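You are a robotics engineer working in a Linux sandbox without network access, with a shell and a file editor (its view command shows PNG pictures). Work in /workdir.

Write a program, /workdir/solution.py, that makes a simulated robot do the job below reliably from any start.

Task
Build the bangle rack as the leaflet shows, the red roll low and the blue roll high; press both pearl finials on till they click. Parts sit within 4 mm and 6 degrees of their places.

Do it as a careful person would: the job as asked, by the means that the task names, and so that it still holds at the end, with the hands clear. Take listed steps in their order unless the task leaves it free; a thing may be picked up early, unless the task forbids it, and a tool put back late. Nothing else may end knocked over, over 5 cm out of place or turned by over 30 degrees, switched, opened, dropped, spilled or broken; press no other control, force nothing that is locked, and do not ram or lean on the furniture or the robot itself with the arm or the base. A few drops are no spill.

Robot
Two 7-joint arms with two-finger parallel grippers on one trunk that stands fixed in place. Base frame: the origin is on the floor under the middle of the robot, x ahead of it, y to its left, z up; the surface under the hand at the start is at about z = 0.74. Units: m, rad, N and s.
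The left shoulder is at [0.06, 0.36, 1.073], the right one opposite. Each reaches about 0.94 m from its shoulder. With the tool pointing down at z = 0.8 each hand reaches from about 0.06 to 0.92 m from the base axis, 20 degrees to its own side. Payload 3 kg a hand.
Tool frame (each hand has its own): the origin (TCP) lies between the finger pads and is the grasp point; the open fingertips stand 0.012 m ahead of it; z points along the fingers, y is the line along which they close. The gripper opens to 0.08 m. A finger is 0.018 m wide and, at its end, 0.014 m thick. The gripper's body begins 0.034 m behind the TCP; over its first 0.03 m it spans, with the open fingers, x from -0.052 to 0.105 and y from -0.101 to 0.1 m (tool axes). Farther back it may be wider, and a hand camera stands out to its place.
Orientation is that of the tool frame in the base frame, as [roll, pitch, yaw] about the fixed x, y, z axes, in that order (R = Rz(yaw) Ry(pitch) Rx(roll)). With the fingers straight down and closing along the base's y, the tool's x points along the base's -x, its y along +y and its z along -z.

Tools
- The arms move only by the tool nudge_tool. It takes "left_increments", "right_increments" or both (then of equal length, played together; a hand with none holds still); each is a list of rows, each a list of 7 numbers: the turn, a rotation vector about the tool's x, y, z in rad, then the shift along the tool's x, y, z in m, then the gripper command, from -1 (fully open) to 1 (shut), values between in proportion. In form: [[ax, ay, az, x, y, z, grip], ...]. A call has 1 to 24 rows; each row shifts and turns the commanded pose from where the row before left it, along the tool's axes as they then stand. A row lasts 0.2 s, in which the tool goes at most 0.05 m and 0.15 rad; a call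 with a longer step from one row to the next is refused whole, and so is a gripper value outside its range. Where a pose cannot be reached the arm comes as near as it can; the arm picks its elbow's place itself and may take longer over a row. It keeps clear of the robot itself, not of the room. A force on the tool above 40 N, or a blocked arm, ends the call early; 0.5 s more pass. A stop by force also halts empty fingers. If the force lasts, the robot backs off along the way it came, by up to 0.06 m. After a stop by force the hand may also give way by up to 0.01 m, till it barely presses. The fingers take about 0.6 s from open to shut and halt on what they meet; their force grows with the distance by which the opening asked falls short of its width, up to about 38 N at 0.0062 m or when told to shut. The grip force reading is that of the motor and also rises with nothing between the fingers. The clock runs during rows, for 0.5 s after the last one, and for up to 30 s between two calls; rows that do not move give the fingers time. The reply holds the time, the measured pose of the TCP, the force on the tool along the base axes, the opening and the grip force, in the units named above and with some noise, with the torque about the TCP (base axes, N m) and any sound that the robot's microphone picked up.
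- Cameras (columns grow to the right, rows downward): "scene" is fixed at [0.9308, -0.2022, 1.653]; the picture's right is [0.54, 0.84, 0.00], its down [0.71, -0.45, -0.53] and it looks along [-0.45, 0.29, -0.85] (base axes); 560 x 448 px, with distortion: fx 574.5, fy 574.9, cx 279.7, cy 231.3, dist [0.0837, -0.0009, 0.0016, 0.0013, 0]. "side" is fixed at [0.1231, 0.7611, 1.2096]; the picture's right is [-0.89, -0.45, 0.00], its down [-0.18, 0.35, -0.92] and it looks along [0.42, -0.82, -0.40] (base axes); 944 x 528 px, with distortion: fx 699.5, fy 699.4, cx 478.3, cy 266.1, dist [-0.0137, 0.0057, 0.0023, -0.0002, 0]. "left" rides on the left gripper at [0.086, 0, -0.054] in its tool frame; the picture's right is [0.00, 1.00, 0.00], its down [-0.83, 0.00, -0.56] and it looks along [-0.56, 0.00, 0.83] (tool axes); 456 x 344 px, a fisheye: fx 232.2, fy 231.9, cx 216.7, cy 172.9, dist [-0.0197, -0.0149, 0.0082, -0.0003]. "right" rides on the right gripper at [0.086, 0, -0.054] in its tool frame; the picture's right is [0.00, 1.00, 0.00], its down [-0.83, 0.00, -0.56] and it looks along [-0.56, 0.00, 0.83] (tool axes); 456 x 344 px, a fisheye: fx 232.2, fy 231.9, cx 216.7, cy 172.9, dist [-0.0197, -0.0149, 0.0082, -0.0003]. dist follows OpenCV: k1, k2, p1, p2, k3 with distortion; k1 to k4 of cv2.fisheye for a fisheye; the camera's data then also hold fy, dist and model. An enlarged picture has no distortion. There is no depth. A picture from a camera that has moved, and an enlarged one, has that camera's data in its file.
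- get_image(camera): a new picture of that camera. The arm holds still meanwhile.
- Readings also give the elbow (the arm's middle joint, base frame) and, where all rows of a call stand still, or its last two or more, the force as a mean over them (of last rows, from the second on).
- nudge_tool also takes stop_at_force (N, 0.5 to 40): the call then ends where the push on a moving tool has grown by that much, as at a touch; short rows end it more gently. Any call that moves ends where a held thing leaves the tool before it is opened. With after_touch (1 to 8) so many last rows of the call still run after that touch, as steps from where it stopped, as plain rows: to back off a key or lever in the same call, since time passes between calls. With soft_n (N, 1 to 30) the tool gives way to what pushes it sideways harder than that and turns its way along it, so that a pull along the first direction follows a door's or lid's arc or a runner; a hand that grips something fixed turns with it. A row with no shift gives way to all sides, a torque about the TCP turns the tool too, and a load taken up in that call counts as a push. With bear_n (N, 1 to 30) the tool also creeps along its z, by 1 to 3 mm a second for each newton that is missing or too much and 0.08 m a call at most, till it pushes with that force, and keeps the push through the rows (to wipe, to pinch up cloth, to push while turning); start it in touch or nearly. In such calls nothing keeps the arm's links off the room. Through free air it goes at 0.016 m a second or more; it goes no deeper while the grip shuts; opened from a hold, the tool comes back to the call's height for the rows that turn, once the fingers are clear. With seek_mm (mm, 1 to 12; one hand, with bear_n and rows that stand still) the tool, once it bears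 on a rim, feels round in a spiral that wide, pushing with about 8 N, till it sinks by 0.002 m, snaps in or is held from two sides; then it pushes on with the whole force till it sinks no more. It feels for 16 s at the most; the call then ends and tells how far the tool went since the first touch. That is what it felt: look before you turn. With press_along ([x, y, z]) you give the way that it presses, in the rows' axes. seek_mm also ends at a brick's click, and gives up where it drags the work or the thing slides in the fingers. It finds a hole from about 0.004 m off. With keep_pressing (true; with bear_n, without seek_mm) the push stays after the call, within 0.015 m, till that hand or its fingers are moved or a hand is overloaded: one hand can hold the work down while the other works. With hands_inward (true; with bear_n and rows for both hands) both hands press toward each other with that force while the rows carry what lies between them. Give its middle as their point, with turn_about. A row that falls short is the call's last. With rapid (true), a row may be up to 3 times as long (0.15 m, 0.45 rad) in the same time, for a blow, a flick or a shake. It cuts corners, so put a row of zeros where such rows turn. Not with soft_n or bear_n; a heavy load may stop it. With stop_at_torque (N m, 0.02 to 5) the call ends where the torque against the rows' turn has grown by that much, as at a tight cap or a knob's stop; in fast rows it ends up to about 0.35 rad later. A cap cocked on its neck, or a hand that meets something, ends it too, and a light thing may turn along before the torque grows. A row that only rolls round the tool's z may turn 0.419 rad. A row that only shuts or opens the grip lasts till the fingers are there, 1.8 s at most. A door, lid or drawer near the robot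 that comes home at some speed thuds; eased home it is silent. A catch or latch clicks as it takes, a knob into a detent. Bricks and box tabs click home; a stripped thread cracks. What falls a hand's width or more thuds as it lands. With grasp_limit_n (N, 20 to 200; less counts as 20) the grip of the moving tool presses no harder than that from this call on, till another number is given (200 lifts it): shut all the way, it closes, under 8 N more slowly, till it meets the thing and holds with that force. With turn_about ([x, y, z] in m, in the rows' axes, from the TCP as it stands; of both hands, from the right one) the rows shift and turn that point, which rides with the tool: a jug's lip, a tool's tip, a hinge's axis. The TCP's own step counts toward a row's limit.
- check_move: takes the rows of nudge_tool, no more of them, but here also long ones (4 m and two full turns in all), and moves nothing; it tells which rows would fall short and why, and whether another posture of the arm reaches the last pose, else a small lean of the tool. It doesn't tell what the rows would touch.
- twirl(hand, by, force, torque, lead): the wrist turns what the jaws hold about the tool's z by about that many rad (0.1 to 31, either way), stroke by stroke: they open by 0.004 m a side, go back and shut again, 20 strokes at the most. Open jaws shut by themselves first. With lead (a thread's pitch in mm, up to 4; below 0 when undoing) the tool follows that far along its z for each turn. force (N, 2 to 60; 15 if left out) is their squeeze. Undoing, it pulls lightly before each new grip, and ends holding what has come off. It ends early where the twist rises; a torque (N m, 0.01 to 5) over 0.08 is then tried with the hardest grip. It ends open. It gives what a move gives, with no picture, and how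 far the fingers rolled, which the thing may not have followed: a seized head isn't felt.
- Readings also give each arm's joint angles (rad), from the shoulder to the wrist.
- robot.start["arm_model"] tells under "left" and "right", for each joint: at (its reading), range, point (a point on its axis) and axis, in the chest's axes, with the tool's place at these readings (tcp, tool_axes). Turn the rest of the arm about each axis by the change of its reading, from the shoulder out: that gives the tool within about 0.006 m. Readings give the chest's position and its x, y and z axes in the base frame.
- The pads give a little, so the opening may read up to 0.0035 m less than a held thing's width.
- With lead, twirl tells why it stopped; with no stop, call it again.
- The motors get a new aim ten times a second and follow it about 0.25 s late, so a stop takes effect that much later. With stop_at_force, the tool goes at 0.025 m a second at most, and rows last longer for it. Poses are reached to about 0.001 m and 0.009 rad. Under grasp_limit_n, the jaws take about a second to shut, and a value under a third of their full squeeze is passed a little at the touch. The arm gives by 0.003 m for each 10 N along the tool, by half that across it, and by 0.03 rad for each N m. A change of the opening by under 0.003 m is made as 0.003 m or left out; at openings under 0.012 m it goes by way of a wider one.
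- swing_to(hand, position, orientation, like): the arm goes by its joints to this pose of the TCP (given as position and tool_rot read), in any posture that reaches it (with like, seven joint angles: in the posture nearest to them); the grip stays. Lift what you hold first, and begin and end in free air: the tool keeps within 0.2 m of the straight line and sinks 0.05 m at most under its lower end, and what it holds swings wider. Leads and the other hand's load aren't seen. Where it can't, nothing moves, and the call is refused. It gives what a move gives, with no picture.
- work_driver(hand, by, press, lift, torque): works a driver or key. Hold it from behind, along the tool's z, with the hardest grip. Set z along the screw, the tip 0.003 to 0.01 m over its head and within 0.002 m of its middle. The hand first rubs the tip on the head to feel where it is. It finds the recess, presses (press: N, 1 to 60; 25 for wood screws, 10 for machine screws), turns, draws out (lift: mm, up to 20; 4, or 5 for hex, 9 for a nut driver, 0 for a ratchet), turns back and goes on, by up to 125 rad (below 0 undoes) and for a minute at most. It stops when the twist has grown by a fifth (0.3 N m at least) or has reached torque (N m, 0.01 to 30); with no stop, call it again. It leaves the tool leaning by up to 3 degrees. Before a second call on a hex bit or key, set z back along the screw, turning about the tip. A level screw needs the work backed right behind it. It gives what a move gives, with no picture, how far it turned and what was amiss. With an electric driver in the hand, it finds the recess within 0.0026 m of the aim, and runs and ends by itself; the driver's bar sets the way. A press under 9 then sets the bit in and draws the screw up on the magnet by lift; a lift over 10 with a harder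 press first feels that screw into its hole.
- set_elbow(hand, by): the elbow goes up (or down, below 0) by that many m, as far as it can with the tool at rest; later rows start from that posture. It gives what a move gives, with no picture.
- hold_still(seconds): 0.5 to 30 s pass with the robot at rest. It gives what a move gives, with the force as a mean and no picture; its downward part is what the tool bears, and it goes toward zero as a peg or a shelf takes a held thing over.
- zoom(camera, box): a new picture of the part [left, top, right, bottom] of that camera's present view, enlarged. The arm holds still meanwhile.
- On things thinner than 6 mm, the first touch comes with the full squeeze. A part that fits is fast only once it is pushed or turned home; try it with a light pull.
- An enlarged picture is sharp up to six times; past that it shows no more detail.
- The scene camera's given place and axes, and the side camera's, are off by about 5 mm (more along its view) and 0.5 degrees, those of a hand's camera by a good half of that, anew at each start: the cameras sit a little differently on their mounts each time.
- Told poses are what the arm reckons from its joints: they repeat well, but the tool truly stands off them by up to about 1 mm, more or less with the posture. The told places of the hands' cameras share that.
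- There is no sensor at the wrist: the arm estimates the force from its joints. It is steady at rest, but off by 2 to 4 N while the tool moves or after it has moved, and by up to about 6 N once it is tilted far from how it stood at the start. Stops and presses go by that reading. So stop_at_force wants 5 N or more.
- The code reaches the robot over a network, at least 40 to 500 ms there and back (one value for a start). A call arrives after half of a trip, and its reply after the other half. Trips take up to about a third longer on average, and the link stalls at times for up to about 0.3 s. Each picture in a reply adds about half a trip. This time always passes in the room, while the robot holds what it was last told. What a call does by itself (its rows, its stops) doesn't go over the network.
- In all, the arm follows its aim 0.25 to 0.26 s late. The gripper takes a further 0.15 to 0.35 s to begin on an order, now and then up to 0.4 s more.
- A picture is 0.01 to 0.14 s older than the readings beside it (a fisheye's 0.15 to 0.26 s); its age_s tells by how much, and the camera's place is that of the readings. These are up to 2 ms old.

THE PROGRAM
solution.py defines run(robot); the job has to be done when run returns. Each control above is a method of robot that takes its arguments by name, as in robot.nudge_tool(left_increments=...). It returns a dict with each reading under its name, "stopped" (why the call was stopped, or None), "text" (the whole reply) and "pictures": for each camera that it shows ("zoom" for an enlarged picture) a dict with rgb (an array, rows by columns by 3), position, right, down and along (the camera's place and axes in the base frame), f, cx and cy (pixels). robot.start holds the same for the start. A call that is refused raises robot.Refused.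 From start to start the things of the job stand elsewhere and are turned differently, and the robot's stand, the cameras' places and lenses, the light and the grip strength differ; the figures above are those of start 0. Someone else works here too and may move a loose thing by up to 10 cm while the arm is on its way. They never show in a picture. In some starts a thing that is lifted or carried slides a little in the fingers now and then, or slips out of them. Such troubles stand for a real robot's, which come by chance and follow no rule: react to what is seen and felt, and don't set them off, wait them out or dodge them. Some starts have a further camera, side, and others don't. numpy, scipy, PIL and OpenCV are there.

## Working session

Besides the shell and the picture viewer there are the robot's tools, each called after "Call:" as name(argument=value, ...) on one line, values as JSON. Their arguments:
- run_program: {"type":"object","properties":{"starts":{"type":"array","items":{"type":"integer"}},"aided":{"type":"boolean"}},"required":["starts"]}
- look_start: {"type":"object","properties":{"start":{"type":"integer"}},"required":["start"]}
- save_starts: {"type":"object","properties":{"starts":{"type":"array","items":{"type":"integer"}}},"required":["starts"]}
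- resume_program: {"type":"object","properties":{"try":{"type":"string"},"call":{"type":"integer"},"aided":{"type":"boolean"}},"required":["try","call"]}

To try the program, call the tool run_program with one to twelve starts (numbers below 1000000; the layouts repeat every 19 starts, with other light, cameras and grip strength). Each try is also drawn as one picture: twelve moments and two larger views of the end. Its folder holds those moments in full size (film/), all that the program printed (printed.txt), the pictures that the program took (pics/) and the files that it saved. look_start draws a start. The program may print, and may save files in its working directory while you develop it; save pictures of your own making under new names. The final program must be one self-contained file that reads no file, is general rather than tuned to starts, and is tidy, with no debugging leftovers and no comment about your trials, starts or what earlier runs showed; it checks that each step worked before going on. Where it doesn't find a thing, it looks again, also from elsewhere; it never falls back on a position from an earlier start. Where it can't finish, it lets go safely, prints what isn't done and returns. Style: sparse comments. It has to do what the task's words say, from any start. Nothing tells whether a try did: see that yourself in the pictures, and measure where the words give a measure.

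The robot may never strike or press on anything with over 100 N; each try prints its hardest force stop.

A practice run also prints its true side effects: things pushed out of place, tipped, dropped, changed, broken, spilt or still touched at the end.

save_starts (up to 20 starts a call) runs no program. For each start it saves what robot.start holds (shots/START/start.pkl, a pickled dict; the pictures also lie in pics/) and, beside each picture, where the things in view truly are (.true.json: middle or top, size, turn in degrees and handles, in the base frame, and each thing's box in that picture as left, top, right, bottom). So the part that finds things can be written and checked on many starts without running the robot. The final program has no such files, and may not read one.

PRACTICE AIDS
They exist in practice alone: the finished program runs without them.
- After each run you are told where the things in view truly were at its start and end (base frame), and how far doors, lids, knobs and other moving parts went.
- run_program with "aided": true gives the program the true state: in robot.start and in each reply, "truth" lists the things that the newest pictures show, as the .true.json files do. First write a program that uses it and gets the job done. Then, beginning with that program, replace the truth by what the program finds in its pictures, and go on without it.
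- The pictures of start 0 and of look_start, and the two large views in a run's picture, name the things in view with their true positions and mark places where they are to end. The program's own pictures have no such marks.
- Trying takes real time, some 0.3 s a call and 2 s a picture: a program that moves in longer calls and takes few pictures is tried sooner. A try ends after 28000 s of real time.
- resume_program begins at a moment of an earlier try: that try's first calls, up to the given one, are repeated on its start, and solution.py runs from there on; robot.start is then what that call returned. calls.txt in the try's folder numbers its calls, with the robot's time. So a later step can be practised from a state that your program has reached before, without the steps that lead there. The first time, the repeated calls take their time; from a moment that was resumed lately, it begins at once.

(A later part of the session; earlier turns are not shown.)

```bash
cd /workdir/dev; cat s3_arm.py
```

```text
# ---------------------------------------------------------------- arms

class Chain:
    """An arm's joints, for choosing postures."""

    def __init__(self, model, chest):
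        self.rest = np.array(model['at'])
        self.low, self.high = np.array(model['range']).T + [[0.12], [-0.12]]
        self.points = apply(chest, model['point'])
        self.axes = unit(np.array(model['axis']) @ chest[:3, :3].T)
        self.tool = chest @ frame(model['tool_axes'], model['tcp'])

    def forward(self, q):
        turns = Rotation.from_rotvec(self.axes * (q - self.rest)[:, None]).as_matrix()
        T, step, points, axes = np.eye(4), np.eye(4), [], []
        for R, p, a in zip(turns, self.points, self.axes):
            points.append(T[:3, :3] @ p + T[:3, 3])
            axes.append(T[:3, :3] @ a)
            step[:3, :3], step[:3, 3] = R, p - R @ p
            T = T @ step
        return T @ self.tool, np.array(points), np.array(axes)

    def spine(self, q):
        """Points along the arm, from its foot to the fingers."""
        tool, joints, _ = self.forward(q)
        corners = [joints[1] - (0, 0, 0.3), *joints[[1, 3, 5, 6]], tool[:3, 3]]
        return np.concatenate([np.linspace(a, b, 6) for a, b in zip(corners, corners[1:])])

    def solve(self, T, swivels=(0.0, 0.35, -0.35)):
        """Joint angles with the elbow up, or None."""
        out = T[:3, 3] - 0.15 * T[:3, 2] - self.points[0]
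        if norm(out) > 0.85:
            return None
        free, middle = [0, 1, 3, 4, 5, 6], (self.low[6] + self.high[6]) / 2
        for swivel in swivels:
            q = np.array([np.arctan2(out[1], out[0]) * self.axes[0, 2], 0.2, swivel, 2.0, 0, 0.9, 0])
            now, _, axes = self.forward(q)
            q[6] = turn_of(T[:3, :3] @ now[:3, :3].T) @ axes[6]
            for _ in range(30):
                now, points, axes = self.forward(q)
                miss = np.concatenate([T[:3, 3] - now[:3, 3], 0.3 * turn_of(T[:3, :3] @ now[:3, :3].T)])
                if norm(miss) < 0.5 * MM:
                    break
                J = np.concatenate([np.cross(axes, now[:3, 3] - points), 0.3 * axes], 1)[free].T
                step = J.T @ np.linalg.solve(J @ J.T + 2e-4 * np.eye(6), miss)
                q[free] += step / max(1, np.abs(step).max() / 0.5)
                q[6] = wrap(q[6] - middle) + middle
            in_range = (q > self.low).all() and (q < self.high).all() and q[3] > 0.65 and abs(q[4]) < 1.6
            if in_range and norm(miss) < 0.5 * MM:
                return q
        return None


class Rig:
    """The link to the robot, with its newest readings."""

    def __init__(self, robot):
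        self.robot = robot
        self.state = dict(robot.start)
        self.scene = Eye('scene', robot.start['pictures']['scene'])
        self.arms = [Arm(self, 'left', 1), Arm(self, 'right', -1)]
        self.settled = False
        self.sounds = []

    def call(self, control, **arguments):
        try:
            reply = getattr(self.robot, control)(**arguments)
        except self.robot.Refused as refusal:
            raise Trouble('%s was refused: %s' % (control, refusal))
        if 'left_position' in reply:
            self.state.update(reply)
        self.sounds += [line for line in reply['text'].splitlines() if line.startswith('heard')]
        return reply

    def settle(self, seconds=0.5):
        self.call('hold_still', seconds=seconds)
        self.settled = True
        for arm in self.arms:
            arm.correct_aim()

    def picture(self, eye, box=None):
        if not self.settled:
            self.settle()
        if box is None:
            picture = self.call('get_image', camera=eye.name)['pictures'][eye.name]
        else:
            picture = self.call('zoom', camera=eye.name, box=[int(v) for v in box])['pictures']['zoom']
        hands, told = Boxes(), None
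        for arm in self.arms:
            if arm.eye is eye:
                told = arm.told @ arm.camera_in_tool
            hands += gripper(arm.width, camera=arm.eye is not eye).at(arm.tool)
        return View(eye, picture, hands, told)

    def close_up(self, eye, camera, points, least):
        """An enlarged picture that holds the points; camera is the eye's present pose."""
        q = lens(eye.first, apply(inv(camera), np.reshape(points, (-1, 3))))
        size = np.array(eye.first['rgb'].shape[1::-1])
        middle = np.clip((q.min(0) + q.max(0)) / 2, least / 2, size - least / 2)
        half = np.maximum((q.max(0) - q.min(0)) / 2 + 3, least / 2)
        return self.picture(eye, [*np.maximum(middle - half, 0), *np.minimum(middle + half, size)])


class Arm:
    def __init__(self, rig, name, side):
        self.rig, self.name, self.side = rig, name, side
        self.eye = Eye(name, rig.state['pictures'][name])
        self.aim, self.doubt, self.in_air = None, None, False
        self.lose_aim()
        self.camera_in_tool = inv(self.told) @ told_pose(self.eye.first)
        self.chain = Chain(rig.state['arm_model'][name], frame(rig.state['chest axes'], rig.state['chest position']))
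        self.rest = hand_pose((0.42, 0.38 * side, BOARD_HEIGHT + 0.33))
        self.spine_at_rest = self.chain.spine(self.chain.solve(self.rest))
        self.squeeze = -1.0
        self.parked = self.calibrated = False

    def read(self, what):
        return self.rig.state[self.name + '_' + what]

    @property
    def told(self):
        T = np.eye(4)
        T[:3, :3], T[:3, 3] = Rotation.from_euler('xyz', self.read('tool_rot')).as_matrix(), self.read('position')
        return T

    @property
    def tool(self):
        return inv(self.eye.board) @ self.told

    @property
    def goal(self):
        return inv(self.eye.board) @ self.aim

    @property
    def width(self):
        return self.read('width')

    @property
    def force(self):
        return np.array(self.read('contact_force'))

    def sight(self):
        """How an error of the whole commanded path shows at the tool."""
        H = np.eye(6)
        H[:3, 3:] = np.cross(np.eye(3), self.aim[:3, 3]).T
        return H

    def lose_aim(self):
        self.aim = self.told
        back = inv(self.sight())
        self.doubt = back @ np.diag([1.5 * MM] * 3 + [0.006] * 3) ** 2 @ back.T
        self.in_air = False

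    def correct_aim(self):
        """The robot does not tell its commanded pose, so it is filtered from the readings at rest."""
        if not self.in_air or self.astray():
            return
        self.in_air = False
        H = self.sight()
        off = np.concatenate([self.told[:3, 3] - self.aim[:3, 3], turn_of(self.told @ inv(self.aim))])
        gain = self.doubt @ H.T @ inv(H @ self.doubt @ H.T + np.diag([0.5 * MM] * 3 + [0.004] * 3) ** 2)
        self.aim = pose6(gain @ off) @ self.aim
        self.doubt = self.doubt - gain @ H @ self.doubt + np.diag([0.05 * MM] * 3 + [1e-4] * 3) ** 2

    def camera_at(self, T):
        return T @ self.camera_in_tool @ self.eye.mount

    def viewpoint(self, target, yaw, elevation, distance, aside=0.0):
        """The hand's pose from which its camera looks along yaw and down at the target."""
        ray = np.array([np.cos(yaw) * np.cos(elevation), np.sin(yaw) * np.cos(elevation), -np.sin(elevation)])
        T = hand_pose((0, 0, 0), yaw + aside, (0, max(elevation - 1.05, 0) + min(elevation - 0.7, 0)))
        return pose(target - distance * ray - self.camera_at(T)[:3, 3]) @ T

    def look(self, points=None, least=60):
        if points is None:
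            return self.rig.picture(self.eye)
        return self.rig.close_up(self.eye, self.camera_at(self.tool), points, least)

    def coordinates(self, T):
        """Place, yaw and lean of a pose, with the yaw counted within the wrist's range."""
        M = T @ inv(DOWN)
        q = Rotation.from_matrix(M[:3, :3]).as_quat()
        yaw = 2 * np.arctan2(q[2], q[3])
        lean = turn_of(placed(0, 0, 0, -yaw) @ M)[:2]
        middle = self.easy_yaw(T[:3, 3])
        return np.array([*T[:3, 3], middle + wrap(yaw - middle), *lean])

    def easy_yaw(self, p):
        out = p - apply(inv(self.eye.board), self.chain.points[0])
        return np.arctan2(out[1], out[0]) - 0.8 * self.side

    def twist(self, T):
        return abs(self.coordinates(T)[3] - self.easy_yaw(T[:3, 3]))

    def path(self, start, targets, step, turn):
        poses = []
        a = self.coordinates(start)
        for target in targets:
            b = self.coordinates(target)
            n = int(max(1, np.ceil(norm(b[:3] - a[:3]) / step), np.ceil(norm(b[3:] - a[3:]) / turn)))
            poses += [hand_pose(c[:3], c[3], c[4:]) for c in np.linspace(a, b, n + 1)[1:]]
            a = b
        return poses

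    def rows(self, poses):
        steps = [inv(a) @ b for a, b in zip([self.goal] + poses, poses)]
        return [[float(v) for v in (*turn_of(s), *s[:3, 3], self.squeeze)] for s in steps]

    def posture(self, T):
        return self.chain.solve(self.eye.board @ T)

    def easy_way(self, targets):
        """Whether the wrist can follow these poses without the elbow having to swing out."""
        poses = self.path(self.goal, targets, 0.1, 0.2)
        if tilt_of(poses).max() < 0.3:
            return True
        joints = [self.posture(T) for T in poses]
        return all(q is not None and q[5] > 0.2 for q in joints) and (np.abs(np.diff(joints, axis=0)) < 0.7).all()

    def swing(self, T):
        """By the joints to a pose high over the work, which also brings the elbow back up."""
        q, aim = self.posture(T), self.eye.board @ T
        if q is None:
            return self.go(T)
        self.rig.settled = self.parked = False
        try:
            reply = self.rig.call('swing_to', hand=self.name, position=aim[:3, 3].tolist(), like=q.tolist(),
                                  orientation=Rotation.from_matrix(aim[:3, :3]).as_euler('xyz').tolist())
        except Trouble:
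            return self.go(T)
        self.lose_aim()
        if reply['stopped']:
            raise Trouble('the %s arm was stopped: %s' % (self.name, reply['stopped']))

    def send(self, rows, **options):
        self.rig.settled = self.parked = False
        return self.rig.call('nudge_tool', **{self.name + '_increments': rows}, **options)

    def move(self, *targets, step=0.035, turn=0.14, **options):
        """Through the targets; gives the reason if the move was stopped."""
        poses = self.path(self.goal, targets, step, turn)
        for i in range(0, len(poses), 24):
            part = poses[i:i + 24]
            reply = self.send(self.rows(part), **options)
            self.in_air = False
            if reply['stopped']:
                self.stopped_on([self.aim] + [self.eye.board @ T for T in part], reply['stopped'])
                return reply['stopped']
            self.aim = self.eye.board @ part[-1]
        return None

    def stopped_on(self, poses, reason):
        line = poses[-1][:3, 3] - poses[0][:3, 3]
        straight = norm(turn_of(inv(poses[0]) @ poses[-1])) < 0.02 and norm(line) > MM
        if straight and "row's line" in reason:
            line = unit(line)
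            self.aim = pose(line * (line @ (self.told[:3, 3] - self.aim[:3, 3]))) @ self.aim
            self.doubt[:3, :3] += np.outer(line, line) * MM ** 2
            if not self.astray():
                return
        self.lose_aim()

    def astray(self):
        off = inv(self.aim) @ self.told
        return norm(off[:3, 3]) > 3 * MM or norm(turn_of(off)) > 0.025

    def go(self, *targets, **options):
        """A move through free air that has to arrive."""
        for _ in range(3):
            stop = self.move(*targets, **options)
            if stop:
                raise Trouble('the %s hand was stopped: %s' % (self.name, stop))
            self.in_air = True
            if self.astray():
                self.rig.settle()
            if not self.astray():
                return
            self.lose_aim()
            targets = targets[-1:]
        raise OutOfReach('the %s hand does not reach its aim' % self.name)

    def push(self, T, force):
        """Slowly toward a pose; tells whether a force stopped the hand."""
        return self.move(T, step=2.5 * MM, stop_at_force=force) is not None

    def touch(self, T, force):
        """As push, but since the force reading drifts, a stop counts only once a further push gains nothing."""
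        for _ in range(4):
            before = self.told[:3, 3]
            if not self.push(T, force):
                return False
            if norm(self.told[:3, 3] - before) < 1.5 * MM:
                break
        return True

    def jaws(self, width, **options):
        self.squeeze = float(np.clip(1 - width / 0.04, -1, 1))
        self.send([[0.0] * 6 + [self.squeeze]], **options)
        return self.width

    def seek(self, force, radius):
        """Presses down and feels round for the hole."""
        self.send([[0.0] * 6 + [self.squeeze]] * 2, bear_n=force, seek_mm=radius / MM,
                  press_along=(-self.tool[2, :3]).tolist())
        self.lose_aim()

    def rise(self, height=HIGH):
        height = max(height, HIGH + 0.06 * (tilt_of(self.goal) > 0.9))
        if self.goal[2, 3] < height - 5 * MM:
            self.go(raised(self.goal, height - self.goal[2, 3]))

    def swing_over(self, T, height=HIGH):
        self.rise(height)
        above = raised(T, max(0, max(height, HIGH + 0.06 * (tilt_of(T) > 0.9)) - T[2, 3]))
        self.swing(above)
        if above[2, 3] > T[2, 3]:
            self.go(T)

    def park(self):
        if not self.parked:
            self.rise()
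            self.swing(inv(self.eye.board) @ self.rest)
            self.parked = True

    def calibrate(self):
        """Finds the camera's mount and the board's place from several sides of the plinth."""
        views = []
        for x, y, z, yaw, lean in ((0, 0.06, 0.2, 0, 0), (0, -0.06, 0.2, 0, 0), (-0.03, 0, 0.21, -3.0, 0),
                                   (-0.03, 0, 0.2, -1.5, 0), (0, 0.1, 0.21, -1.5, -0.5)):
            self.go(hand_pose((x, y * self.side, z), yaw * self.side, (0, lean)))
            if not views:
                grid = np.arange(-0.05, 0.05, 0.002)
                score, shift = match_board(self.look(), grid, grid, np.radians([-3, 0, 3]))
                if score < 0.5:
                    raise Trouble('the plinth is not where it was seen')
                self.eye.board = self.eye.board @ shift
            views.append(self.look(PLINTH.points * [1.15, 1.1, 1]))
        self.fit_mount(views, 0.01, 9 * MM)
        self.jaws(0)
        spot = hand_pose((0, 0, PLINTH_TOP + TIP), -PI / 2 * self.side)
        self.go(raised(spot, 0.19), raised(spot, 0.03))
        if not self.touch(raised(spot, -0.025), 6):
            raise Trouble('the %s hand does not feel the plinth' % self.name)
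        self.rig.settle()
        rise = pose((0, 0, self.tool[2, 3] - spot[2, 3] + 0.3 * MM * max(0.0, self.force[2])))
        self.go(raised(spot, 0.19))
        self.eye.board = self.eye.board @ rise
        self.eye.mount = inv(self.camera_in_tool) @ inv(rise) @ self.camera_in_tool @ self.eye.mount
        self.fit_mount(views, 0.02 * MM, 2 * MM)
        self.calibrated = True

    def fit_mount(self, views, height_doubt, reach):
        board = self.eye.board
        now = np.concatenate([np.zeros(6), self.eye.mount[:3, 3], turn_of(self.eye.mount)])
        terms = [(v, PLINTH, lambda x, C=inv(v.told) @ board: inv(pose6(x[6:])) @ C @ pose6(x[:6]), Boxes())
                 for v in views]
        sigma = [0.01, 0.01, height_doubt, 0.0007, 0.0007, 0.03] + [0.004] * 3 + [0.007] * 3
        fit = Fit(terms, sigma, reaches_from(reach), now)
        if fit.share < 0.6:
            raise Trouble('the %s camera does not make out the plinth' % self.name)
        self.eye.board, self.eye.mount = board @ pose6(fit.x[:6]), pose6(fit.x[6:])
```

```bash
cd /workdir/dev; cat s4_parts.py
```

```text
# ---------------------------------------------------------------- the parts

YAWS = np.arange(24) * PI / 12
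HOLDERS = [placed(0.04, 0.15 * s, 0, yaw) for s in (1, -1) for yaw in (0, PI)]
SLOTS = [placed(0, SLOT_Y * s, SEAT, yaw) for s in (1, -1) for yaw in (0, PI)]
TABLE_SPOTS = [(x, s * y) for s in (1, -1) for x, y in ((-0.03, 0.38), (0.08, 0.38))]


class Part:
    """goals: its poses in the rack; entry: how far it sinks in there; slack: how far off it may sit;
    pinch: the opening asked to hold it; play: how much wider than it the jaws open to let go."""
    view_elevations, view_distance, most_tilt, pinch = [(0.9, 1.1)], 0.27, 0.8, 0.0
    twins, edge_weight = [np.eye(4)], 0
    loose_sigma = [0.01, 0.01, 0.01, 0.15, 0.1, 0.1]

    def __init__(self, name):
        self.name = name
        self.pose, self.last = None, np.zeros(3)
        self.done = False
        self.failed_grasps, self.rests = [], []
        self.missed_at = np.full(3, np.inf)

    @property
    def boxes(self):
        return Boxes() if self.pose is None else self.shape.boxes.at(self.pose)

    @property
    def points(self):
        return apply(self.pose, self.shape.points)

    @property
    def middle(self):
        return self.points.mean(0)

    def lose(self):
        if self.pose is not None:
            self.last = self.middle
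        self.pose, self.done = None, False

    def width_in(self, hands):
        return np.full(np.shape(hands)[:-2], self.thickness)

    def held_by(self, arm):
        return arm.width > max(self.thickness / 2, self.pinch + MM)

    def prepared(self, view):
        return view

    def variants(self, guess):
        return []

    def look_alikes(self, fit):
        return []

    def view_cost(self, ray):
        return abs(ray @ self.pose[:3, 0]) ** 2

    def fit(self, views, guess, sigma, reach, blockers):
        return fit_part(views, self.shape, guess, sigma, reach, blockers, self.shape.points.mean(0))

    def follow(self, view, blockers, reach):
        """Corrects the pose from a picture; tells whether the part is about where it was thought to be."""
        fit = self.fit([self.prepared(view)], self.pose, self.sigma, reach, blockers)
        if fit.share < 0.55 or fit.count < 20:
            return False
        self.pose = fit.pose
        return True

    def make_out(self, views, guesses, blockers, clutter, alike, least):
        """Fits the guesses and, if they fit poorly, whatever shows the part's colour; then the best's look-alikes."""
        def fits_of(poses, sigma, reach):
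            return [fit for fit in (self.fit(prepared, T, sigma, reach, blockers) for T in poses) if fit.count > 20]

        def merit(fit, favoured=()):
            likelihood = np.exp(-2 * norm(fit.pose[:3, 3] - self.last)) * (1 if fit in favoured else 0.9)
            return fit.share > least, fit.count * (fit.share - 0.3) * likelihood

        prepared = [self.prepared(view) for view in views]
        expected = fits_of(guesses, self.sigma, 6 * MM)
        fits = expected + fits_of([T for guess in guesses for T in self.variants(guess)], self.sigma, 6 * MM)
        if max([fit.share for fit in fits], default=0) < 0.8:
            evidence = [Evidence(view, self.colour, clutter, alike) for view in views]
            fits += fits_of(hunt(self.shape, self.twins, self.edge_weight, evidence), self.loose_sigma, 4 * MM)
        if not fits:
            return False
        best = max(fits, key=lambda fit: merit(fit, expected))
        best = max([best] + fits_of(self.look_alikes(best), self.loose_sigma, 4 * MM), key=merit)
        if best.share > least:
            self.pose = best.pose
        return best.share > least

    def in_hand(self, view, tool, blockers):
        """Corrects the pose of the held part, which may have slid or swung in the fingers."""
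        view, pinch = self.prepared(view), tool @ pose((0, 0, 0.6 * TIP))

        def fits_from(swings, sigma):
            for slid, swing in product(self.slides, swings):
                guess = raised(self.pose, -slid)
                fit = fit_group([view], [(self.shape, guess)], pinch, sigma, 3 * MM, blockers, (0, 0, 0, *swing, 0))
                fit.pose = fit.motion @ guess
                yield fit.share - 2 * norm(fit.pose[:3, 3] - self.pose[:3, 3]) - 0.2 * norm(fit.x[3:]), fit

        fits = list(fits_from([(0, 0)], self.hand_sigma))
        if max(fit.share for _, fit in fits) < 0.85:
            fits += fits_from(self.swings, self.swing_sigma)
        fit = max(fits, key=lambda f: f[0])[1]
        if fit.share > 0.5:
            self.pose = fit.pose
        return fit.share > 0.5

    def off(self, goals):
        """How far the part's far points are from the nearest of these poses."""
        return min(norm(apply(T, self.shape.points) - self.points, axis=1).max() for T in goals)


class Plate(Part):
    """It is taken by its faces or, where it has fallen flat, across its edges."""
    most_tilt = 1.6
    swings = list(product((0, 0.14, -0.14, 0.28, -0.28), (0, 0.12, -0.12)))
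    swing_sigma = [0.006, 0.0015, 0.012, 0.12, 0.15, 0.04]

    def width_in(self, hands):
        return np.where(np.abs(hands[..., :3, 1] @ self.pose[:3, 1]) > 0.7, self.thickness, self.breadth)

    def view_cost(self, ray):
        return 1 - (ray @ self.pose[:3, 1]) ** 2

    def edge_holds(self, middle, closing, leans):
        """(cost, hand) in the part's frame, from either face and to several depths."""
        holds = []
        for face, way, lean, (cost, depth) in product((1, -1), (1, -1), leans, ((1.0, -0.7), (0.5, 2), (0, 6))):
            up, across = np.array([0, face, 0]), way * np.array(closing)
            height = TIP * np.cos(lean) + 9 * MM * abs(np.sin(lean)) - self.thickness / 2 - depth * MM
            on_face = frame([np.cross(across, up), across, up], middle)
            holds.append((cost + 2, on_face @ hand_pose((0, 0, height), 0, (0, lean))))
        return holds

    def grasps(self):
        costs, hands = columns(self.holds())
        openings = self.width_in(self.pose @ hands) + self.play
        return [(cost, self.pose @ hand, opening) for cost, hand, opening in zip(costs, hands, openings)
                if tilt_of(self.pose @ hand) < 0.85 and gripper(opening).clearance(hand, self.shape.boxes) > 0.5 * MM]

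    def flat_rests(self):
        """Flat on the table, turned so that it can be stood up."""
        centred = pose(-self.shape.points.mean(0))
        lays = [pose(r=(0, PI / 2, 0)) @ placed(0, 0, 0, face * PI / 2) @ centred for face in (1, -1)]
        return [(5, placed(x, y, TABLE + self.thickness / 2, yaw * np.sign(y)) @ T)
                for x, y in TABLE_SPOTS for yaw in YAWS[:9:2] for T in lays]


class End(Plate):
    shape, colour, thickness, breadth, play = END, 'wood', 8 * MM, 50 * MM, 22 * MM
    entry, slack, sunk = TAB, 6 * MM, 8 * MM
    sigma = [0.005, 0.003, 0.002, 0.03, 0.02, 0.02]
    hand_sigma = [0.004, 0.001, 0.012, 0.005, 0.04, 0.005]
    slides = np.arange(0, 36, 7) * MM
    twins = [pose(r=(0, turn, 0)) @ pose(r=(0, 0, flip)) for turn in YAWS[::3] for flip in (0, PI)]
    edge_weight = 1.3

    def __init__(self, name, side):
        super().__init__(name)
        self.side = side
        self.goals = [placed(0, SLOT_Y * side, SEAT)]
        self.homes = [T for T in HOLDERS if T[1, 3] * side > 0]
        self.last = self.homes[0][:3, 3]

    def holds(self):
        holds = [(cost, hand_pose((x, 0, z), 0, (0, lean)))
                 for cost, x, z, lean in ((0, 0.027, 0.1035, -0.2), (0.8, 0.024, 0.111, 0), (1.3, 0.012, 0.111, 0))]
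        if self.pose[2, 2] < 0.97:
            spots = np.array([(27, 103), (52, 112), (-10, 85), (-42, 62), (-42, 35), (52, 75), (52, 35), (0, 15)]) * MM
            holds += [(2, hand_pose((x, 0, z), yaw, (0, lean))) for x, z in spots for yaw in (0, PI) for lean in YAWS]
            for middle in ((0.045, 0, 0.1255), (0, 0, 0.0075)):
                holds += self.edge_holds(middle, (1, 0, 0), (-0.3, 0, 0.25, 0.5, 0.7))
        return holds

    def resting_places(self, on_rack):
        return [(0, T) for T in HOLDERS + SLOTS] + self.flat_rests()


class Rail(Plate):
    shape, colour, thickness, breadth, play = RAIL, 'pink', 4 * MM, 28 * MM, 16 * MM
    entry, slack, sunk = 2 * RAIL_NOTCH, 4 * MM, 8 * MM
    sigma = [0.005, 0.003, 0.002, 0.04, 0.01, 0.02]
    hand_sigma = [0.001, 0.001, 0.01, 0.005, 0.04, 0.005]
    slides = np.arange(0, 22, 7) * MM
    twins = [np.eye(4), pose(r=(PI, 0, 0))]
    goals = [placed(0, 0, SEAT + RAIL_FLOOR - RAIL_NOTCH, yaw) for yaw in (-PI / 2, PI / 2)]
    homes = [placed(-0.11, 0, 0, yaw) for yaw in (-PI / 2, PI / 2)]

    def variants(self, guess):
        """It may lie farther along itself, or stand upright in its holder."""
        along, *beside = apply(inv(self.homes[0]), guess[:3, 3])
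        upright = [self.homes[0] @ pose((along + x * MM, 0, 0)) for x in (-10, 0, 10) if norm(beside) < 10 * MM]
        return [guess @ pose((x * MM, 0, 0)) for x in (-24, -12, 12, 24)] + upright

    def look_alikes(self, fit):
        """Upside down or, if it fits poorly, rolled any way about its length."""
        rolls = [(PI, 0)] if fit.share > 0.85 else product(YAWS[::2], (0, 8 * MM))
        return [raised(fit.pose, up) @ turn_about((0, 0, RAIL_NOTCH), (roll, 0, 0)) for roll, up in rolls]

    def holds(self):
        holds = [(30 * z + 60 * max(0, z - 0.022) + 20 * abs(x - 0.012) + 3 * abs(lean),
                  hand_pose((0, 0, z), yaw) @ pose((x, 0, 0), (0, lean, 0)))
                 for z in (0.016, 0.019, 0.022, 0.028, 0.035) for x in (0.012, 0, -0.012, 0.035, -0.035, -0.055)
                 for yaw in (0, PI) for lean in (0, 0.3, -0.3)]
        if self.pose[2, 2] < 0.97:
            holds += [(cost + 1.5, pose((0, 0, 0.028), (PI, 0, 0)) @ hand) for cost, hand in holds]
            for x in (0, 0.025, -0.025, 0.05, -0.05):
                across = self.edge_holds((x, 0, 0.014), (0, 0, 1), (-0.25, 0, 0.4))
                holds += [(cost + 20 * abs(x), hand) for cost, hand in across]
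        return holds

    def resting_places(self, on_rack):
        """In its holder or, to get at its faces, leaning in the notches of the blue roll."""
        x, floor = ROLL_NOTCH['blue']
        leaning = [(2, pose((x - 2.3 * MM * way, y, SEAT + floor + MM), (0, 0.35 * way, 0)) @ placed(0, 0, 0, yaw))
                   for way in (1, -1) for y in (0.012, -0.012) for yaw in (-PI / 2, PI / 2)]
        return [(0, T) for T in self.homes] + (leaning if on_rack else []) + self.flat_rests()


class BangleRoll(Part):
    shape, thickness, play = ROLL, 2 * ROLL_R, 10 * MM
    entry, slack, sunk = 22 * MM, 4.5 * MM, 6 * MM
    sigma = [0.01, 0.01, 0.004, 1e-6, 0.08, 0.1]
    loose_sigma = [0.01, 0.01, 0.01, 1e-6, 0.1, 0.1]
    hand_sigma = [0.005, 0.001, 0.004, 1e-6, 0.06, 0.01]
    swing_sigma = [0.008, 0.001, 0.006, 1e-6, 0.2, 0.02]
    slides = [0, 7 * MM]
    swings = [(0, pitch) for pitch in (0.1, -0.1, 0.22, -0.22, 0.35, -0.35)]
    spins = [placed(0, 0, 0, yaw) @ pose(r=(spin, 0, 0)) for yaw in (0, PI) for spin in np.radians(range(-80, 81, 5))]
    homes = []

    def __init__(self, colour):
        super().__init__(colour + ' roll')
        self.colour = colour
        x, floor = ROLL_NOTCH[colour]
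        self.goals = [placed(x, 0, SEAT + floor + AXLE_R, PI / 2) @ spin for spin in self.spins]

    def prepared(self, view):
        return flattened(view, self.colour)

    def off(self, goals):
        tips = np.array([[AXLE_HALF, 0, 0], [-AXLE_HALF, 0, 0]])
        return min(norm(apply(T, tips[::way]) - apply(self.pose, tips), axis=1).max() for T in goals for way in (1, -1))

    def grasps(self):
        along = self.pose[:3, 0]
        across = unit(np.cross([0, 0, 1], along))
        self.pose = frame([along, across, np.cross(along, across)], self.pose[:3, 3])
        return [(25 * abs(x) + abs(lean) + 80 * back + 30 * (0.05 - opening),
                 self.pose @ hand_pose((x, 0, 0), yaw, (lean, 0)) @ pose((0, 0, MM - back)), opening)
                for x in np.arange(-0.048, 0.049, 0.012) for yaw in (0, PI) for lean in np.arange(-0.6, 0.61, 0.2)
                for back in (0, 0.004, 0.008) for opening in (0.05, 0.038)]

    def resting_places(self, on_rack):
        places = ((0.02, 0.235, 0.017), (-0.02, 0.195, ROLL_R), (0, 0.33, TABLE + ROLL_R), (0, 0.41, TABLE + ROLL_R))
        return [(0, placed(x, s * y, z) @ spin) for s in (1, -1) for x, y, z in places for spin in self.spins[::2]]


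class Finial(Part):
    """It stands on its flat, or lies still with its hole at one of a few tilts."""
    shape, thickness, play = PEARL, 2 * PEARL_R, 12 * MM
    entry, slack, sunk = 8 * MM, 5 * MM, 4 * MM
    view_elevations, view_distance = [(1.5, 1.3, 1.1), (0.8, 0.62, 1.0)], 0.22
    steady_tilts = np.radians([0, 78, 120, 143, 180])
    pinch = 14 * MM  # jaws told to shut would shoot a slipping ball away

    def __init__(self):
        super().__init__('finial')
        self.goals, self.sweeps = [], []
        self.hunch = np.zeros(3)

    @property
    def tilt(self):
        return np.arccos(np.clip(self.pose[2, 2], -1, 1))

    def eludes(self):
        return sum(norm(hand[:3, 3] - self.middle) < 0.015 for hand in self.failed_grasps) > 1

    def lay(self, middle, hole=(0, 0, -1)):
        """The hole is darkest toward its top, so it seems to face a little higher than it does."""
        tilt = self.steady_tilts[np.abs(self.steady_tilts + 0.1 - np.arccos(-hole[2])).argmin()]
        self.pose = placed(*middle, np.arctan2(hole[1], hole[0])) @ pose(r=(0, -tilt, 0))

    def view_cost(self, ray):
        return 2.5 * ray @ self.hunch

    def follow(self, view, blockers, reach):
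        middle = find_ball(view, self.middle, reach + 4 * MM, blockers)
        if middle is None:
            return False
        eye = view.place
        shift = eye + (middle - eye) * (self.middle[2] - eye[2]) / (middle[2] - eye[2]) - self.middle
        self.pose = pose(shift) @ self.pose
        return norm(shift) < 3 * MM

    def in_hand(self, view, tool, blockers):
        about, sigma = frame(tool[:3, :3].T, self.middle), [0.003, 0.0004, 0.004, 1e-6, 1e-6, 1e-6]
        fits = [fit_group([view], [(PEARL, self.pose)], about, sigma, 1.5 * MM, blockers, (0, 0, z * MM, 0, 0, 0))
                for z in (0, 2.5, -2.5, 5, -5, 7.5)]
        fit = max(fits, key=lambda f: f.share - 20 * norm(f.x[:3]))
        if fit.share > 0.5:
            self.pose = fit.motion @ self.pose
        return fit.share > 0.5

    def off(self, goals):
        return min([norm(T[:3, 3] - self.middle) for T in goals], default=np.inf)

    def grasps(self):
        if self.tilt > 0.3:
            way = np.arctan2(-self.pose[1, 2], -self.pose[0, 2]) if self.tilt < 3.1 else YAWS
            return (self.grasps_at(np.append(way, way + PI), np.radians([0, -12, 12, -23, 23, 33, 42]), 0.5)
                    + [(cost + 1, T, w) for cost, T, w in self.grasps_at(YAWS, (0, 0.25, -0.25), 2)])
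        return self.grasps_at(YAWS, (0, 0.17, -0.17, 0.35, -0.35), 2)

    def grasps_at(self, yaws, leans, lean_cost):
        height, out = min(self.middle[2] - surface_at(self.middle), PEARL_R), []
        for lean in leans:
            depth = min(TIP - (height - 1.3 * MM - 8 * MM * abs(np.sin(lean))) / np.cos(lean), 9 * MM)
            out += [(lean_cost * abs(lean) + 150 * abs(x) + 40 * (0.034 - opening),
                     hand_pose(self.middle, yaw, (0, lean)) @ pose((x, 0, -d)), opening)
                    for d in {depth, 8.5 * MM if self.tilt > 0.3 else depth}
                    for yaw in yaws for x in (0, 0.003, -0.003) for opening in (0.034, 0.025)]
        return out

    def resting_places(self, on_rack):
        """Near enough to upright to drop on its flat or, where there is room to turn it further, at a steady tilt."""
        table = [(x, s * y) for s in (1, -1) for x, y in ((-0.03, 0.35), (0.05, 0.39))]
        board = [(x, s * y) for s in (1, -1) for x, y in ((-0.06, 0.19), (-0.095, 0.225), (0.02, 0.235))]
        upright = [(4 * tilt ** 2, tilt) for tilt in np.radians([0, 11, 21] if self.tilt > 0.3 else [0])]
        steady = [(3 + 2 * tilt, tilt) for tilt in self.steady_tilts[1:] if tilt < self.tilt + 0.3]
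        return [(cost, placed(x, y, surface_at((x, y)) + min(PEARL_R, PEARL_FLAT + 4.2 * MM * tilt), yaw)
                 @ pose(r=(0, -tilt, 0)))
                for spots, tilts, yaws in ((table + board, upright, YAWS[::2]), (table, steady, (PI / 2, -PI / 2)))
                for x, y in spots for cost, tilt in tilts for yaw in yaws]
```

```bash
cd /workdir/dev; sed -n 1,400p s5_job.py
```

```text
# ---------------------------------------------------------------- planning

def way_out(hands, slant):
    """Poses on the hand's way to and from these: back along the fingers and, from slant on, straight up."""
    steps = [(0, back) for back in np.arange(0.012, slant + APPROACH, 0.018)]
    steps += [(up, slant + APPROACH) for up in (0, 0.04, 0.1)]
    steps += [(up, slant) for up in (0.003, *np.arange(0.02, HIGH, 0.04))]
    return [raised(hands, up) @ pose((0, 0, -back)) for up, back in steps]


def room_costs(hands, openings, obstacles, slant=0.0):
    """A cost for how tight it is for the open hand to get to each pose and away; inf where it can't."""
    costs, openings = np.full(len(hands), np.inf), np.broadcast_to(openings, len(hands))
    for opening in set(openings):
        body, i = gripper(opening), np.flatnonzero(openings == opening)
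        i = i[body.clearance(hands[i], obstacles, 2 * MM) > -0.6 * MM]
        gap = body.clearance(way_out(hands[i], slant), obstacles, 5 * MM).min(0)
        costs[i] = np.where(gap > 0.3 * MM, 3 * np.clip(1 - gap / (4 * MM), 0, 1) ** 1.5, np.inf)
    return costs


def tight_grasps(middle, obstacles, opening=0.024):
    """Grasps on a finial in a narrow place: for each yaw the roomiest of a grid, bettered by a random search."""
    random, span = np.random.default_rng(1), np.array([PI / 24, 0.35, 0.8, 6.5 * MM, 2 * MM])
    grid = span * list(product([0], [0], np.linspace(-1, 1, 25), np.linspace(-1, 1, 5), [-0.7]))
    grasps = []
    for yaw in YAWS:
        tries = grid
        for spread in (0.6, 0.25, 0.1, 0):
            hands = np.array([hand_pose(middle, yaw + t[0], t[1:3]) @ pose((t[3], 0, t[4] - 7.5 * MM)) for t in tries])
            ways = [hands @ pose((0, 0, -back)) for back in (0, 0.02, SLANT)]
            gaps = gripper(opening).clearance(ways, obstacles, 3 * MM).min(0)
            costs = 0.5 + np.abs(tries) @ [0, 3, 1, 150, 0] - 100 * tries[:, 4]
            k = np.argmin(costs - 1500 * gaps)
            steps = spread * span * random.uniform(-1, 1, (50, 5)) * (random.random((50, 5)) < 0.6)
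            tries = np.vstack([tries[k], np.clip(tries[k] + steps, -span, span)])
        grasps.append((costs[k], hands[k], opening))
    return grasps


def way_round(a, b):
    """Places to pass with a finial, so that it would not fall into the rack."""
    front = [np.array([-0.125, y]) for y in (0.14 * np.sign(a[1]), 0.14 * np.sign(b[1]))]
    beside = [np.array([b[0], 0.15 * np.sign(b[1])])] if b[2] > 0.1 else []
    for vias in (beside, front[1:] + beside, front + beside):
        corners = np.array([a[:2], *vias, beside[0] if beside else b[:2]])
        line = np.concatenate([np.linspace(p, q, 20) for p, q in zip(corners, corners[1:])])
        if not (np.abs(line) < (0.075, 0.105)).all(1).any():
            return vias
    return beside


class Plan:
    def __init__(self, cost, arm, hand, opening, goal):
        self.cost, self.arm, self.hand, self.opening, self.goal = cost, arm, hand, opening, goal


def strain(arm, hand):
    """A cost for how awkward a pose is for the arm; inf where it is out of reach or too near the other arm."""
    q = arm.posture(hand)
    above = None if q is None else arm.posture(raised(hand, max(0.06, HIGH - hand[2, 3])))
    if above is None:
        return np.inf
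    other = next(other for other in arm.rig.arms if other is not arm)
    spine = np.concatenate([arm.chain.spine(q), arm.chain.spine(above)])
    apart = norm(spine[:, None] - other.spine_at_rest, axis=2).min()
    if apart < 0.245 or apply(inv(arm.eye.board), spine)[:, 1].min() < WALL_Y + 0.08:
        return np.inf
    return (0.6 * max(0, arm.twist(hand) - 1.7) + 2 * max(0, 1.0 - q[3]) + max(0, 0.4 - q[5])
            + 6 * max(0, 0.33 - apart) + 2 * max(0, -hand[1, 3] * arm.side))


def repeats(hands, earlier, within):
    """How many of the earlier poses each of these is like."""
    return sum((np.abs(hands - T)[:, :3].max(1) < [0.3, 0.3, 0.3, within]).all(1) for T in earlier)


def open_grasps(part, grasps, obstacles, slant=0.0):
    """Those of the (cost, hand's pose, opening) grasps that have room."""
    if not grasps:
        return []
    costs, hands, openings = columns(grasps)
    costs, widths = costs + room_costs(hands, openings, obstacles, slant), part.width_in(hands)
    for width in set(widths):
        i = np.flatnonzero((widths == width) & np.isfinite(costs))
        costs[i] += np.where(gripper(width).clearance(hands[i], obstacles, 2 * MM) > -0.6 * MM, 0, np.inf)
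    costs += 1.5 * repeats(hands, part.failed_grasps, 0.008)
    return [grasp for grasp in zip(costs, hands, openings) if np.isfinite(grasp[0])]


def best_plan(arms, part, grasps, goals, obstacles, held=False):
    """The best way to move the part with one of the grasps to one of the (cost, pose) goals, or None."""
    if not (grasps and goals):
        return None
    costs, hands, openings = columns(grasps)
    extras, goals = columns(goals)
    moves = goals @ inv(part.pose)
    releases = part.width_in(hands) + part.play
    body = gripper(releases.min())
    tilts, lows = [np.transpose([measure(move @ hands) for move in moves]) for measure in (tilt_of, body.lowest)]
    turns = np.arccos(np.clip((np.trace(moves, axis1=1, axis2=2) - 2) / 2, -1, 1))
    totals = costs[:, None] + extras + 0.5 * tilts + 0.15 * turns + norm(goals[:, :3, 3] - part.middle, axis=1)
    i, j = np.nonzero((tilts < part.most_tilt) & (lows > TABLE - 0.6 * MM))
    order = np.argsort(totals[i, j])[:6000]
    best, bound, strains = None, np.inf, {}

    def known_strain(arm, T):
        key = arm.name, tuple(np.round(T[:3] * [8, 8, 8, 100]).ravel())
        if key not in strains:
            strains[key] = strain(arm, T)
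        return strains[key]

    for first in range(0, len(order), 150):
        a, b = i[order[first:first + 150]], j[order[first:first + 150]]
        if totals[a[0], b[0]] >= bound:
            break
        puts = moves[b] @ hands[a]
        for total, put, g, k in zip(totals[a, b] + room_costs(puts, releases[a], obstacles), puts, a, b):
            for arm in arms:
                cost = total
                for hand in [put] if held else [hands[g], put]:
                    cost += known_strain(arm, hand) if cost < bound else 0
                if cost < bound:
                    best, bound = Plan(cost, arm, hands[g], openings[g], goals[k]), cost - 0.05
    return best


def pushing_poses(middle, way):
    """(cost, pose) for the shut fingertips just behind a finial, to push it that way."""
    ahead, aside, up = placed(0, 0, 0, way)[:3, :3].T
    leans = 0, 0.2, -0.2, 0.33, -0.33, 0.44, -0.44, 0.6, -0.6
    for quarter, skew, lean in product(range(4), (0, 0.26, -0.26), leans):
        hand = hand_pose(middle, way + quarter * PI / 2 + skew, (0, lean))
        to_middle = middle - apply(hand, list(product((-9, 9), (-14, 14), (0, 12))) * np.array(MM))
        behind = ahead * ((to_middle @ ahead).min() - PEARL_R - 2 * MM) + up * ((to_middle @ up).max() - 5.5 * MM)
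        in_line = aside * (aside @ (middle - apply(hand, (0, 0, TIP))))
        for shift in (0, 6 * MM, -6 * MM):
            cost = 3 * abs(skew) + abs(lean) + 150 * abs(shift) + 0.5 * (quarter % 2)
            yield cost, pose(behind + in_line + shift * aside) @ hand


def best_sweep(arms, part, obstacles):
    """The best way to push a finial along its floor to where the open hand fits round it, or None."""
    options = []
    for way, length in product(YAWS, (0.03, 0.05, 0.08, 0.11)):
        steps = np.linspace(0, length, 19)[:, None] * placed(0, 0, 0, way)[:3, 0]
        track = part.middle + steps
        if obstacles.distance(track[2:] + [0, 0, 2 * MM]).min() < 7.5 * MM or np.ptp(surface_at(track)) > 0:
            continue
        later_grasps = [hand_pose(track[-1] + [0, 0, 7 * MM], yaw) for yaw in YAWS]
        room = np.mean(gripper(0.034).clearance(later_grasps, obstacles, 2 * MM) > MM)
        if room == 0:
            continue
        costs, hands = columns(pushing_poses(part.middle, way))
        for step in steps[::3]:
            fits = gripper(0).clearance(pose(step) @ hands, obstacles, 2 * MM) > 0.3 * MM
            costs, hands = costs[fits], hands[fits]
        goals = pose(steps[-1]) @ hands
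        costs += 10 * length - 3 * room + 2 * repeats(hands, part.sweeps, 0.015)
        costs += room_costs(hands, 0, obstacles, SLANT) + room_costs(goals, 0, obstacles, SLANT)
        options += zip(costs, hands, goals)
    plans = [Plan(cost + strain(arm, hand), arm, hand, 0, goal)
             for cost, hand, goal in sorted(options, key=lambda option: option[0])[:30] for arm in arms]
    return min([plan for plan in plans if plan.cost < np.inf], key=lambda plan: plan.cost, default=None)


# ---------------------------------------------------------------- the job

class Job:
    def __init__(self, robot):
        self.rig = Rig(robot)
        self.arms = self.rig.arms
        self.ends = [End('left end', 1), End('right end', -1)]
        self.rail = Rail('tie rail')
        self.rolls = [BangleRoll('red'), BangleRoll('blue')]
        self.finials = [Finial(), Finial()]
        self.parts = self.ends + [self.rail] + self.rolls + self.finials
        self.leaflet = LEAFLET.at(placed(0.17, 0, TABLE))
        self.held, self.grip = None, None
        self.overviews, self.false_spots = [], []
        self.keep_clear = Boxes()
        self.doubts = []

    def others(self, *without):
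        return sum((part.boxes for part in self.parts if part not in without), Boxes())

    def obstacles(self, *without):
        return self.others(*without) + self.leaflet + FIXTURES + PLINTH.boxes + BOARD.boxes + ROOM

    # moving

    def use(self, arm):
        for other in self.arms:
            if other is not arm:
                other.park()
        return arm

    def free_way(self, arm, start, targets, body, obstacles, margin):
        poses = arm.path(start, targets, 0.012, 0.1)
        return body.clearance(poses, obstacles, margin * 1.01).min() >= margin

    def travel(self, arm, T):
        """The empty hand goes to a pose that is open from above."""
        self.use(arm)
        way = arm.coordinates(T) - arm.coordinates(arm.goal)
        short = norm(way[:2]) < 0.22 and abs(way[3]) < 1.2 and arm.easy_way([T])
        if short and self.free_way(arm, arm.goal, [T], gripper(arm.width), self.obstacles(), 0.012):
            arm.go(T)
        else:
            arm.swing_over(T)

    def carry(self, arm, part, T, vias):
        """The held part goes to a pose, no higher than it needs to with room for a slide in the fingers."""
        load = part.shape.boxes.at(inv(arm.tool) @ part.pose)
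        body, obstacles = gripper(arm.width) + load, self.obstacles(part)
        at, poses = arm.goal, []
        for xy, lowest in [(xy, at[2, 3]) for xy in vias] + [(T[:2, 3], max(at[2, 3], T[2, 3]))]:
            to = pose((*(xy - T[:2, 3]), 0)) @ T
            lowest = max(lowest, at[2, 3])
            for z in np.arange(lowest, lowest + 0.3, 0.01):
                a, b = raised(at, z - at[2, 3]), raised(to, z - to[2, 3])
                if all(self.free_way(arm, raised(a, -sag), [raised(b, -sag)], boxes, obstacles, 4 * MM)
                       for boxes, sag in ((load, SAG), (body, 0))) and \
                        body.clearance([raised(b, up) for up in (0.03, 0.06, 0.1, 0.14)], obstacles).min() > 4 * MM:
                    break
            poses += [a, b]
            at = b
        if arm.easy_way(poses + [T]):
            arm.go(*poses, T, step=0.025, turn=0.12)
        else:
            arm.swing_over(T, HIGH + 0.5 * norm(load.corners(), axis=2).max())

    # looking

    def find_board(self):
        """With the scene camera and, unless that shows it plainly, with the hands from high over the table."""
        eyes = [self.rig.scene] + [arm.eye for arm in self.arms]
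        for eye in eyes:
            eye.board = placed(0, 0, BOARD_HEIGHT)
        for arm in self.arms:
            arm.park()
        grid = np.arange(0.3, 0.8, 0.004), np.arange(-0.3, 0.3, 0.004), np.radians(range(-40, 41, 4))
        score, T = match_board(self.rig.picture(self.rig.scene), *grid)
        for arm, x in product(self.arms, (0.47, 0.58)):
            if score < 0.8:
                self.use(arm).swing_over(hand_pose((x, 0.07 * arm.side, 0.33)))
                score, T = max((score, T), match_board(arm.look(), *grid), key=lambda match: match[0])
        if score < 0.5:
            raise Trouble('the work board is not in sight')
        for eye in eyes:
            eye.board = eye.board @ T

    def follow_board(self):
        """The work board lies loose; if it has been shoved, its frame goes along."""
        if not all(arm.calibrated for arm in self.arms):
            return
        view = self.overview((0.04, 0.07 * min(self.arms, key=lambda arm: arm.parked).side))
        things, sigma = [(BOARD, np.eye(4)), (PLINTH, np.eye(4))], [0.01, 0.01, 1e-6, 1e-6, 1e-6, 0.04]
        fit = view and fit_group([view], things, np.eye(4), sigma, 10 * MM, self.obstacles())
        if fit and fit.share > 0.6 and norm(fit.x * [1, 1, 0, 0, 0, 0.1]) > 2 * MM:
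            for arm in self.arms:
                arm.eye.board = arm.eye.board @ fit.motion

    def go_to_look(self, arm, T):
        try:
            if self.use(arm).width < 0.075:
                arm.rise()
                arm.jaws(0.08)
            self.travel(arm, T)
        except OutOfReach:
            return False
        return True

    def overview(self, p, points=None):
        """A picture from high over a place, by the arm on that side; a wide one unless points are given."""
        ways = (1.45, -0.3), (1.3, -0.3), (1.3, -1.0), (1.15, -0.5), (1.0, -0.5), (1.45, -2.0)
        for arm, (elevation, yaw) in product(sorted(self.arms, key=lambda arm: -arm.side * p[1]), ways):
            T = arm.viewpoint(np.array([p[0], p[1], 0]), yaw * arm.side, elevation, 0.33)
            T = raised(T, max(0, HIGH - T[2, 3]))
            if gripper(0.08).clearance(T, self.obstacles()) > 0.015 and strain(arm, T) < 1 and self.go_to_look(arm, T):
                return arm.look(points)
        return None

    def calibrate(self, arm):
        self.use(arm).calibrate()
        views = [self.overview((x, y * arm.side)) for x, y in ((0.04, 0.07), (-0.03, 0.3))]
        self.overviews += [view for view in views if view]

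    def survey(self):
        views = self.overviews
        for end in self.ends:
            end.pose = end.homes[0]
        for part in self.parts[:3]:
            self.spot(part, views)
        score, T = find_leaflet(views, self.others())
        if score > 0.08:
            self.leaflet = LEAFLET.at(T)
        for part in self.parts:
            if part.pose is None and not self.spot(part, views):
                self.search(part)

    def make_out(self, part, views, guesses, least):
        clutter = self.others(part) + FIXTURES
        alike = self.leaflet + clutter if isinstance(part, End) else self.leaflet
        return part.make_out(views, guesses, self.obstacles(part), clutter, alike, least)

    def spot(self, part, views):
        """A first pose for a part from wide pictures."""
        part.pose = None
        if not isinstance(part, Finial):
            return self.make_out(part, views, part.goals[:1] + part.homes, 0.35 if part in self.rolls else 0.5)
        pegs = [T[:3, 3] for T in self.free_pegs() if norm(T[:2, 3] - part.last[:2]) < 0.04]
        for p in pegs + likely_spots(views, self.obstacles(part))[:4]:
            if all(norm(p - q) > 0.008 for q in self.false_spots):
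                part.pose = pose(p)
                if self.study(part):
                    return True
                self.false_spots.append(p)
        part.pose = None
        return False

    def search(self, part):
        """Looks for a part from round its last place, then from over all the table."""
        part.lose()
        self.false_spots, views = [], []
        near = [part.last[:2] + step for step in ((0, 0), (0.05, -0.11), (0.05, 0.11))]
        far = [(x, y) for x, side in ((0.1, 0.0), (-0.12, 0.12), (0.1, 0.22), (-0.05, 0.38), (0.15, 0.42))
               for y in {side, -side}]
        for view in filter(None, map(self.overview, near + sorted(far, key=lambda p: norm(p - near[0])))):
            views.append(view)
            if isinstance(part, Finial):
                found = self.spot(part, [view])
            else:
                found = len(views) > 1 and self.spot(part, views[-3:]) and self.study(part, [view])
            if found:
                return
            part.pose = None
        raise Trouble('the %s is not to be found' % part.name)

    def viewpoints(self, part, rays):
        """(arm, pose, ray) for clear looks at the part from a new side, the best first."""
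        obstacles, blockers, body = self.obstacles(), self.obstacles(part), gripper(0.08)
        points, middle, options = part.points[::max(1, len(part.points) // 40)], part.middle, []
        elevations = part.view_elevations[min(len(rays), len(part.view_elevations) - 1)]
        for arm, yaw, (rank, elevation) in product(self.arms, YAWS, enumerate(elevations)):
            T = arm.viewpoint(middle, yaw, elevation, part.view_distance)
            eye = arm.camera_at(T)[:3, 3]
            ray = unit(middle - eye)
            apart = min([norm(ray - other) for other in rays], default=2)
            hidden = blockers.hide(points + (eye - points) * 0.015, eye).mean()
            if apart > 0.3 and hidden < 0.4:
                cost = (3 * hidden + 0.5 * rank + part.view_cost(ray) + 2 * max(0, 0.85 - apart) + 0.5 * arm.parked
                        + 0.1 * arm.twist(T) + 0.5 * norm(T[:3, 3] - arm.goal[:3, 3]) + 4 * max(0, -arm.side * T[1, 3]))
                options += [(cost + 0.3 * abs(aside), arm, yaw, elevation, aside, ray) for aside in (0, 0.6, -0.6)]
        for _, arm, yaw, elevation, aside, ray in sorted(options, key=lambda o: o[0]):
            T = arm.viewpoint(middle, yaw, elevation, part.view_distance, aside)
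            column = [raised(T, up) for up in np.arange(0, max(0.01, HIGH - T[2, 3]), 0.04)]
            if body.clearance(column, obstacles).min() > 0.015 and max(strain(arm, T), strain(arm, column[-1])) < 0.7:
                yield arm, T, ray

    def close_look(self, part, rays):
        for arm, T, ray in islice(self.viewpoints(part, rays), 0, 24, 8):
            if self.go_to_look(arm, T):
                rays.append(ray)
                return arm.look(part.middle + (part.points - part.middle) * 1.1, 44)
        return None

    def study(self, part, earlier=()):
        """Close looks from several sides, till two agree; tells whether the part is there."""
        if isinstance(part, Finial):
            return self.study_finial(part)
        views, rays = list(earlier), []
        while len(rays) < 4:
            view, before = self.close_look(part, rays), part.pose
            if view is None:
                break
            views.append(view)
            if not self.make_out(part, views[-2:], [before], 0.5):
                return False
            if len(rays) > 1 and part.off([before]) < 8 * MM:
                break
        return bool(rays)

    def study_finial(self, part):
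        """Finds its middle and the way its hole faces; a standing one is low and, from above, plain and round."""
        sightings, rays, blockers = [], [], self.obstacles(part)
        part.hunch = np.zeros(3)
        while len(rays) < 5:
            view = self.close_look(part, rays)
            if view is None:
                break
            middle = find_ball(view, part.middle, 16 * MM if len(sightings) < 2 else 7 * MM, blockers)
            if middle is None:
                if len(rays) > 2 * len(sightings):
                    return False
                continue
            sightings.append((view, middle))
            p, miss = meeting(sightings)
```

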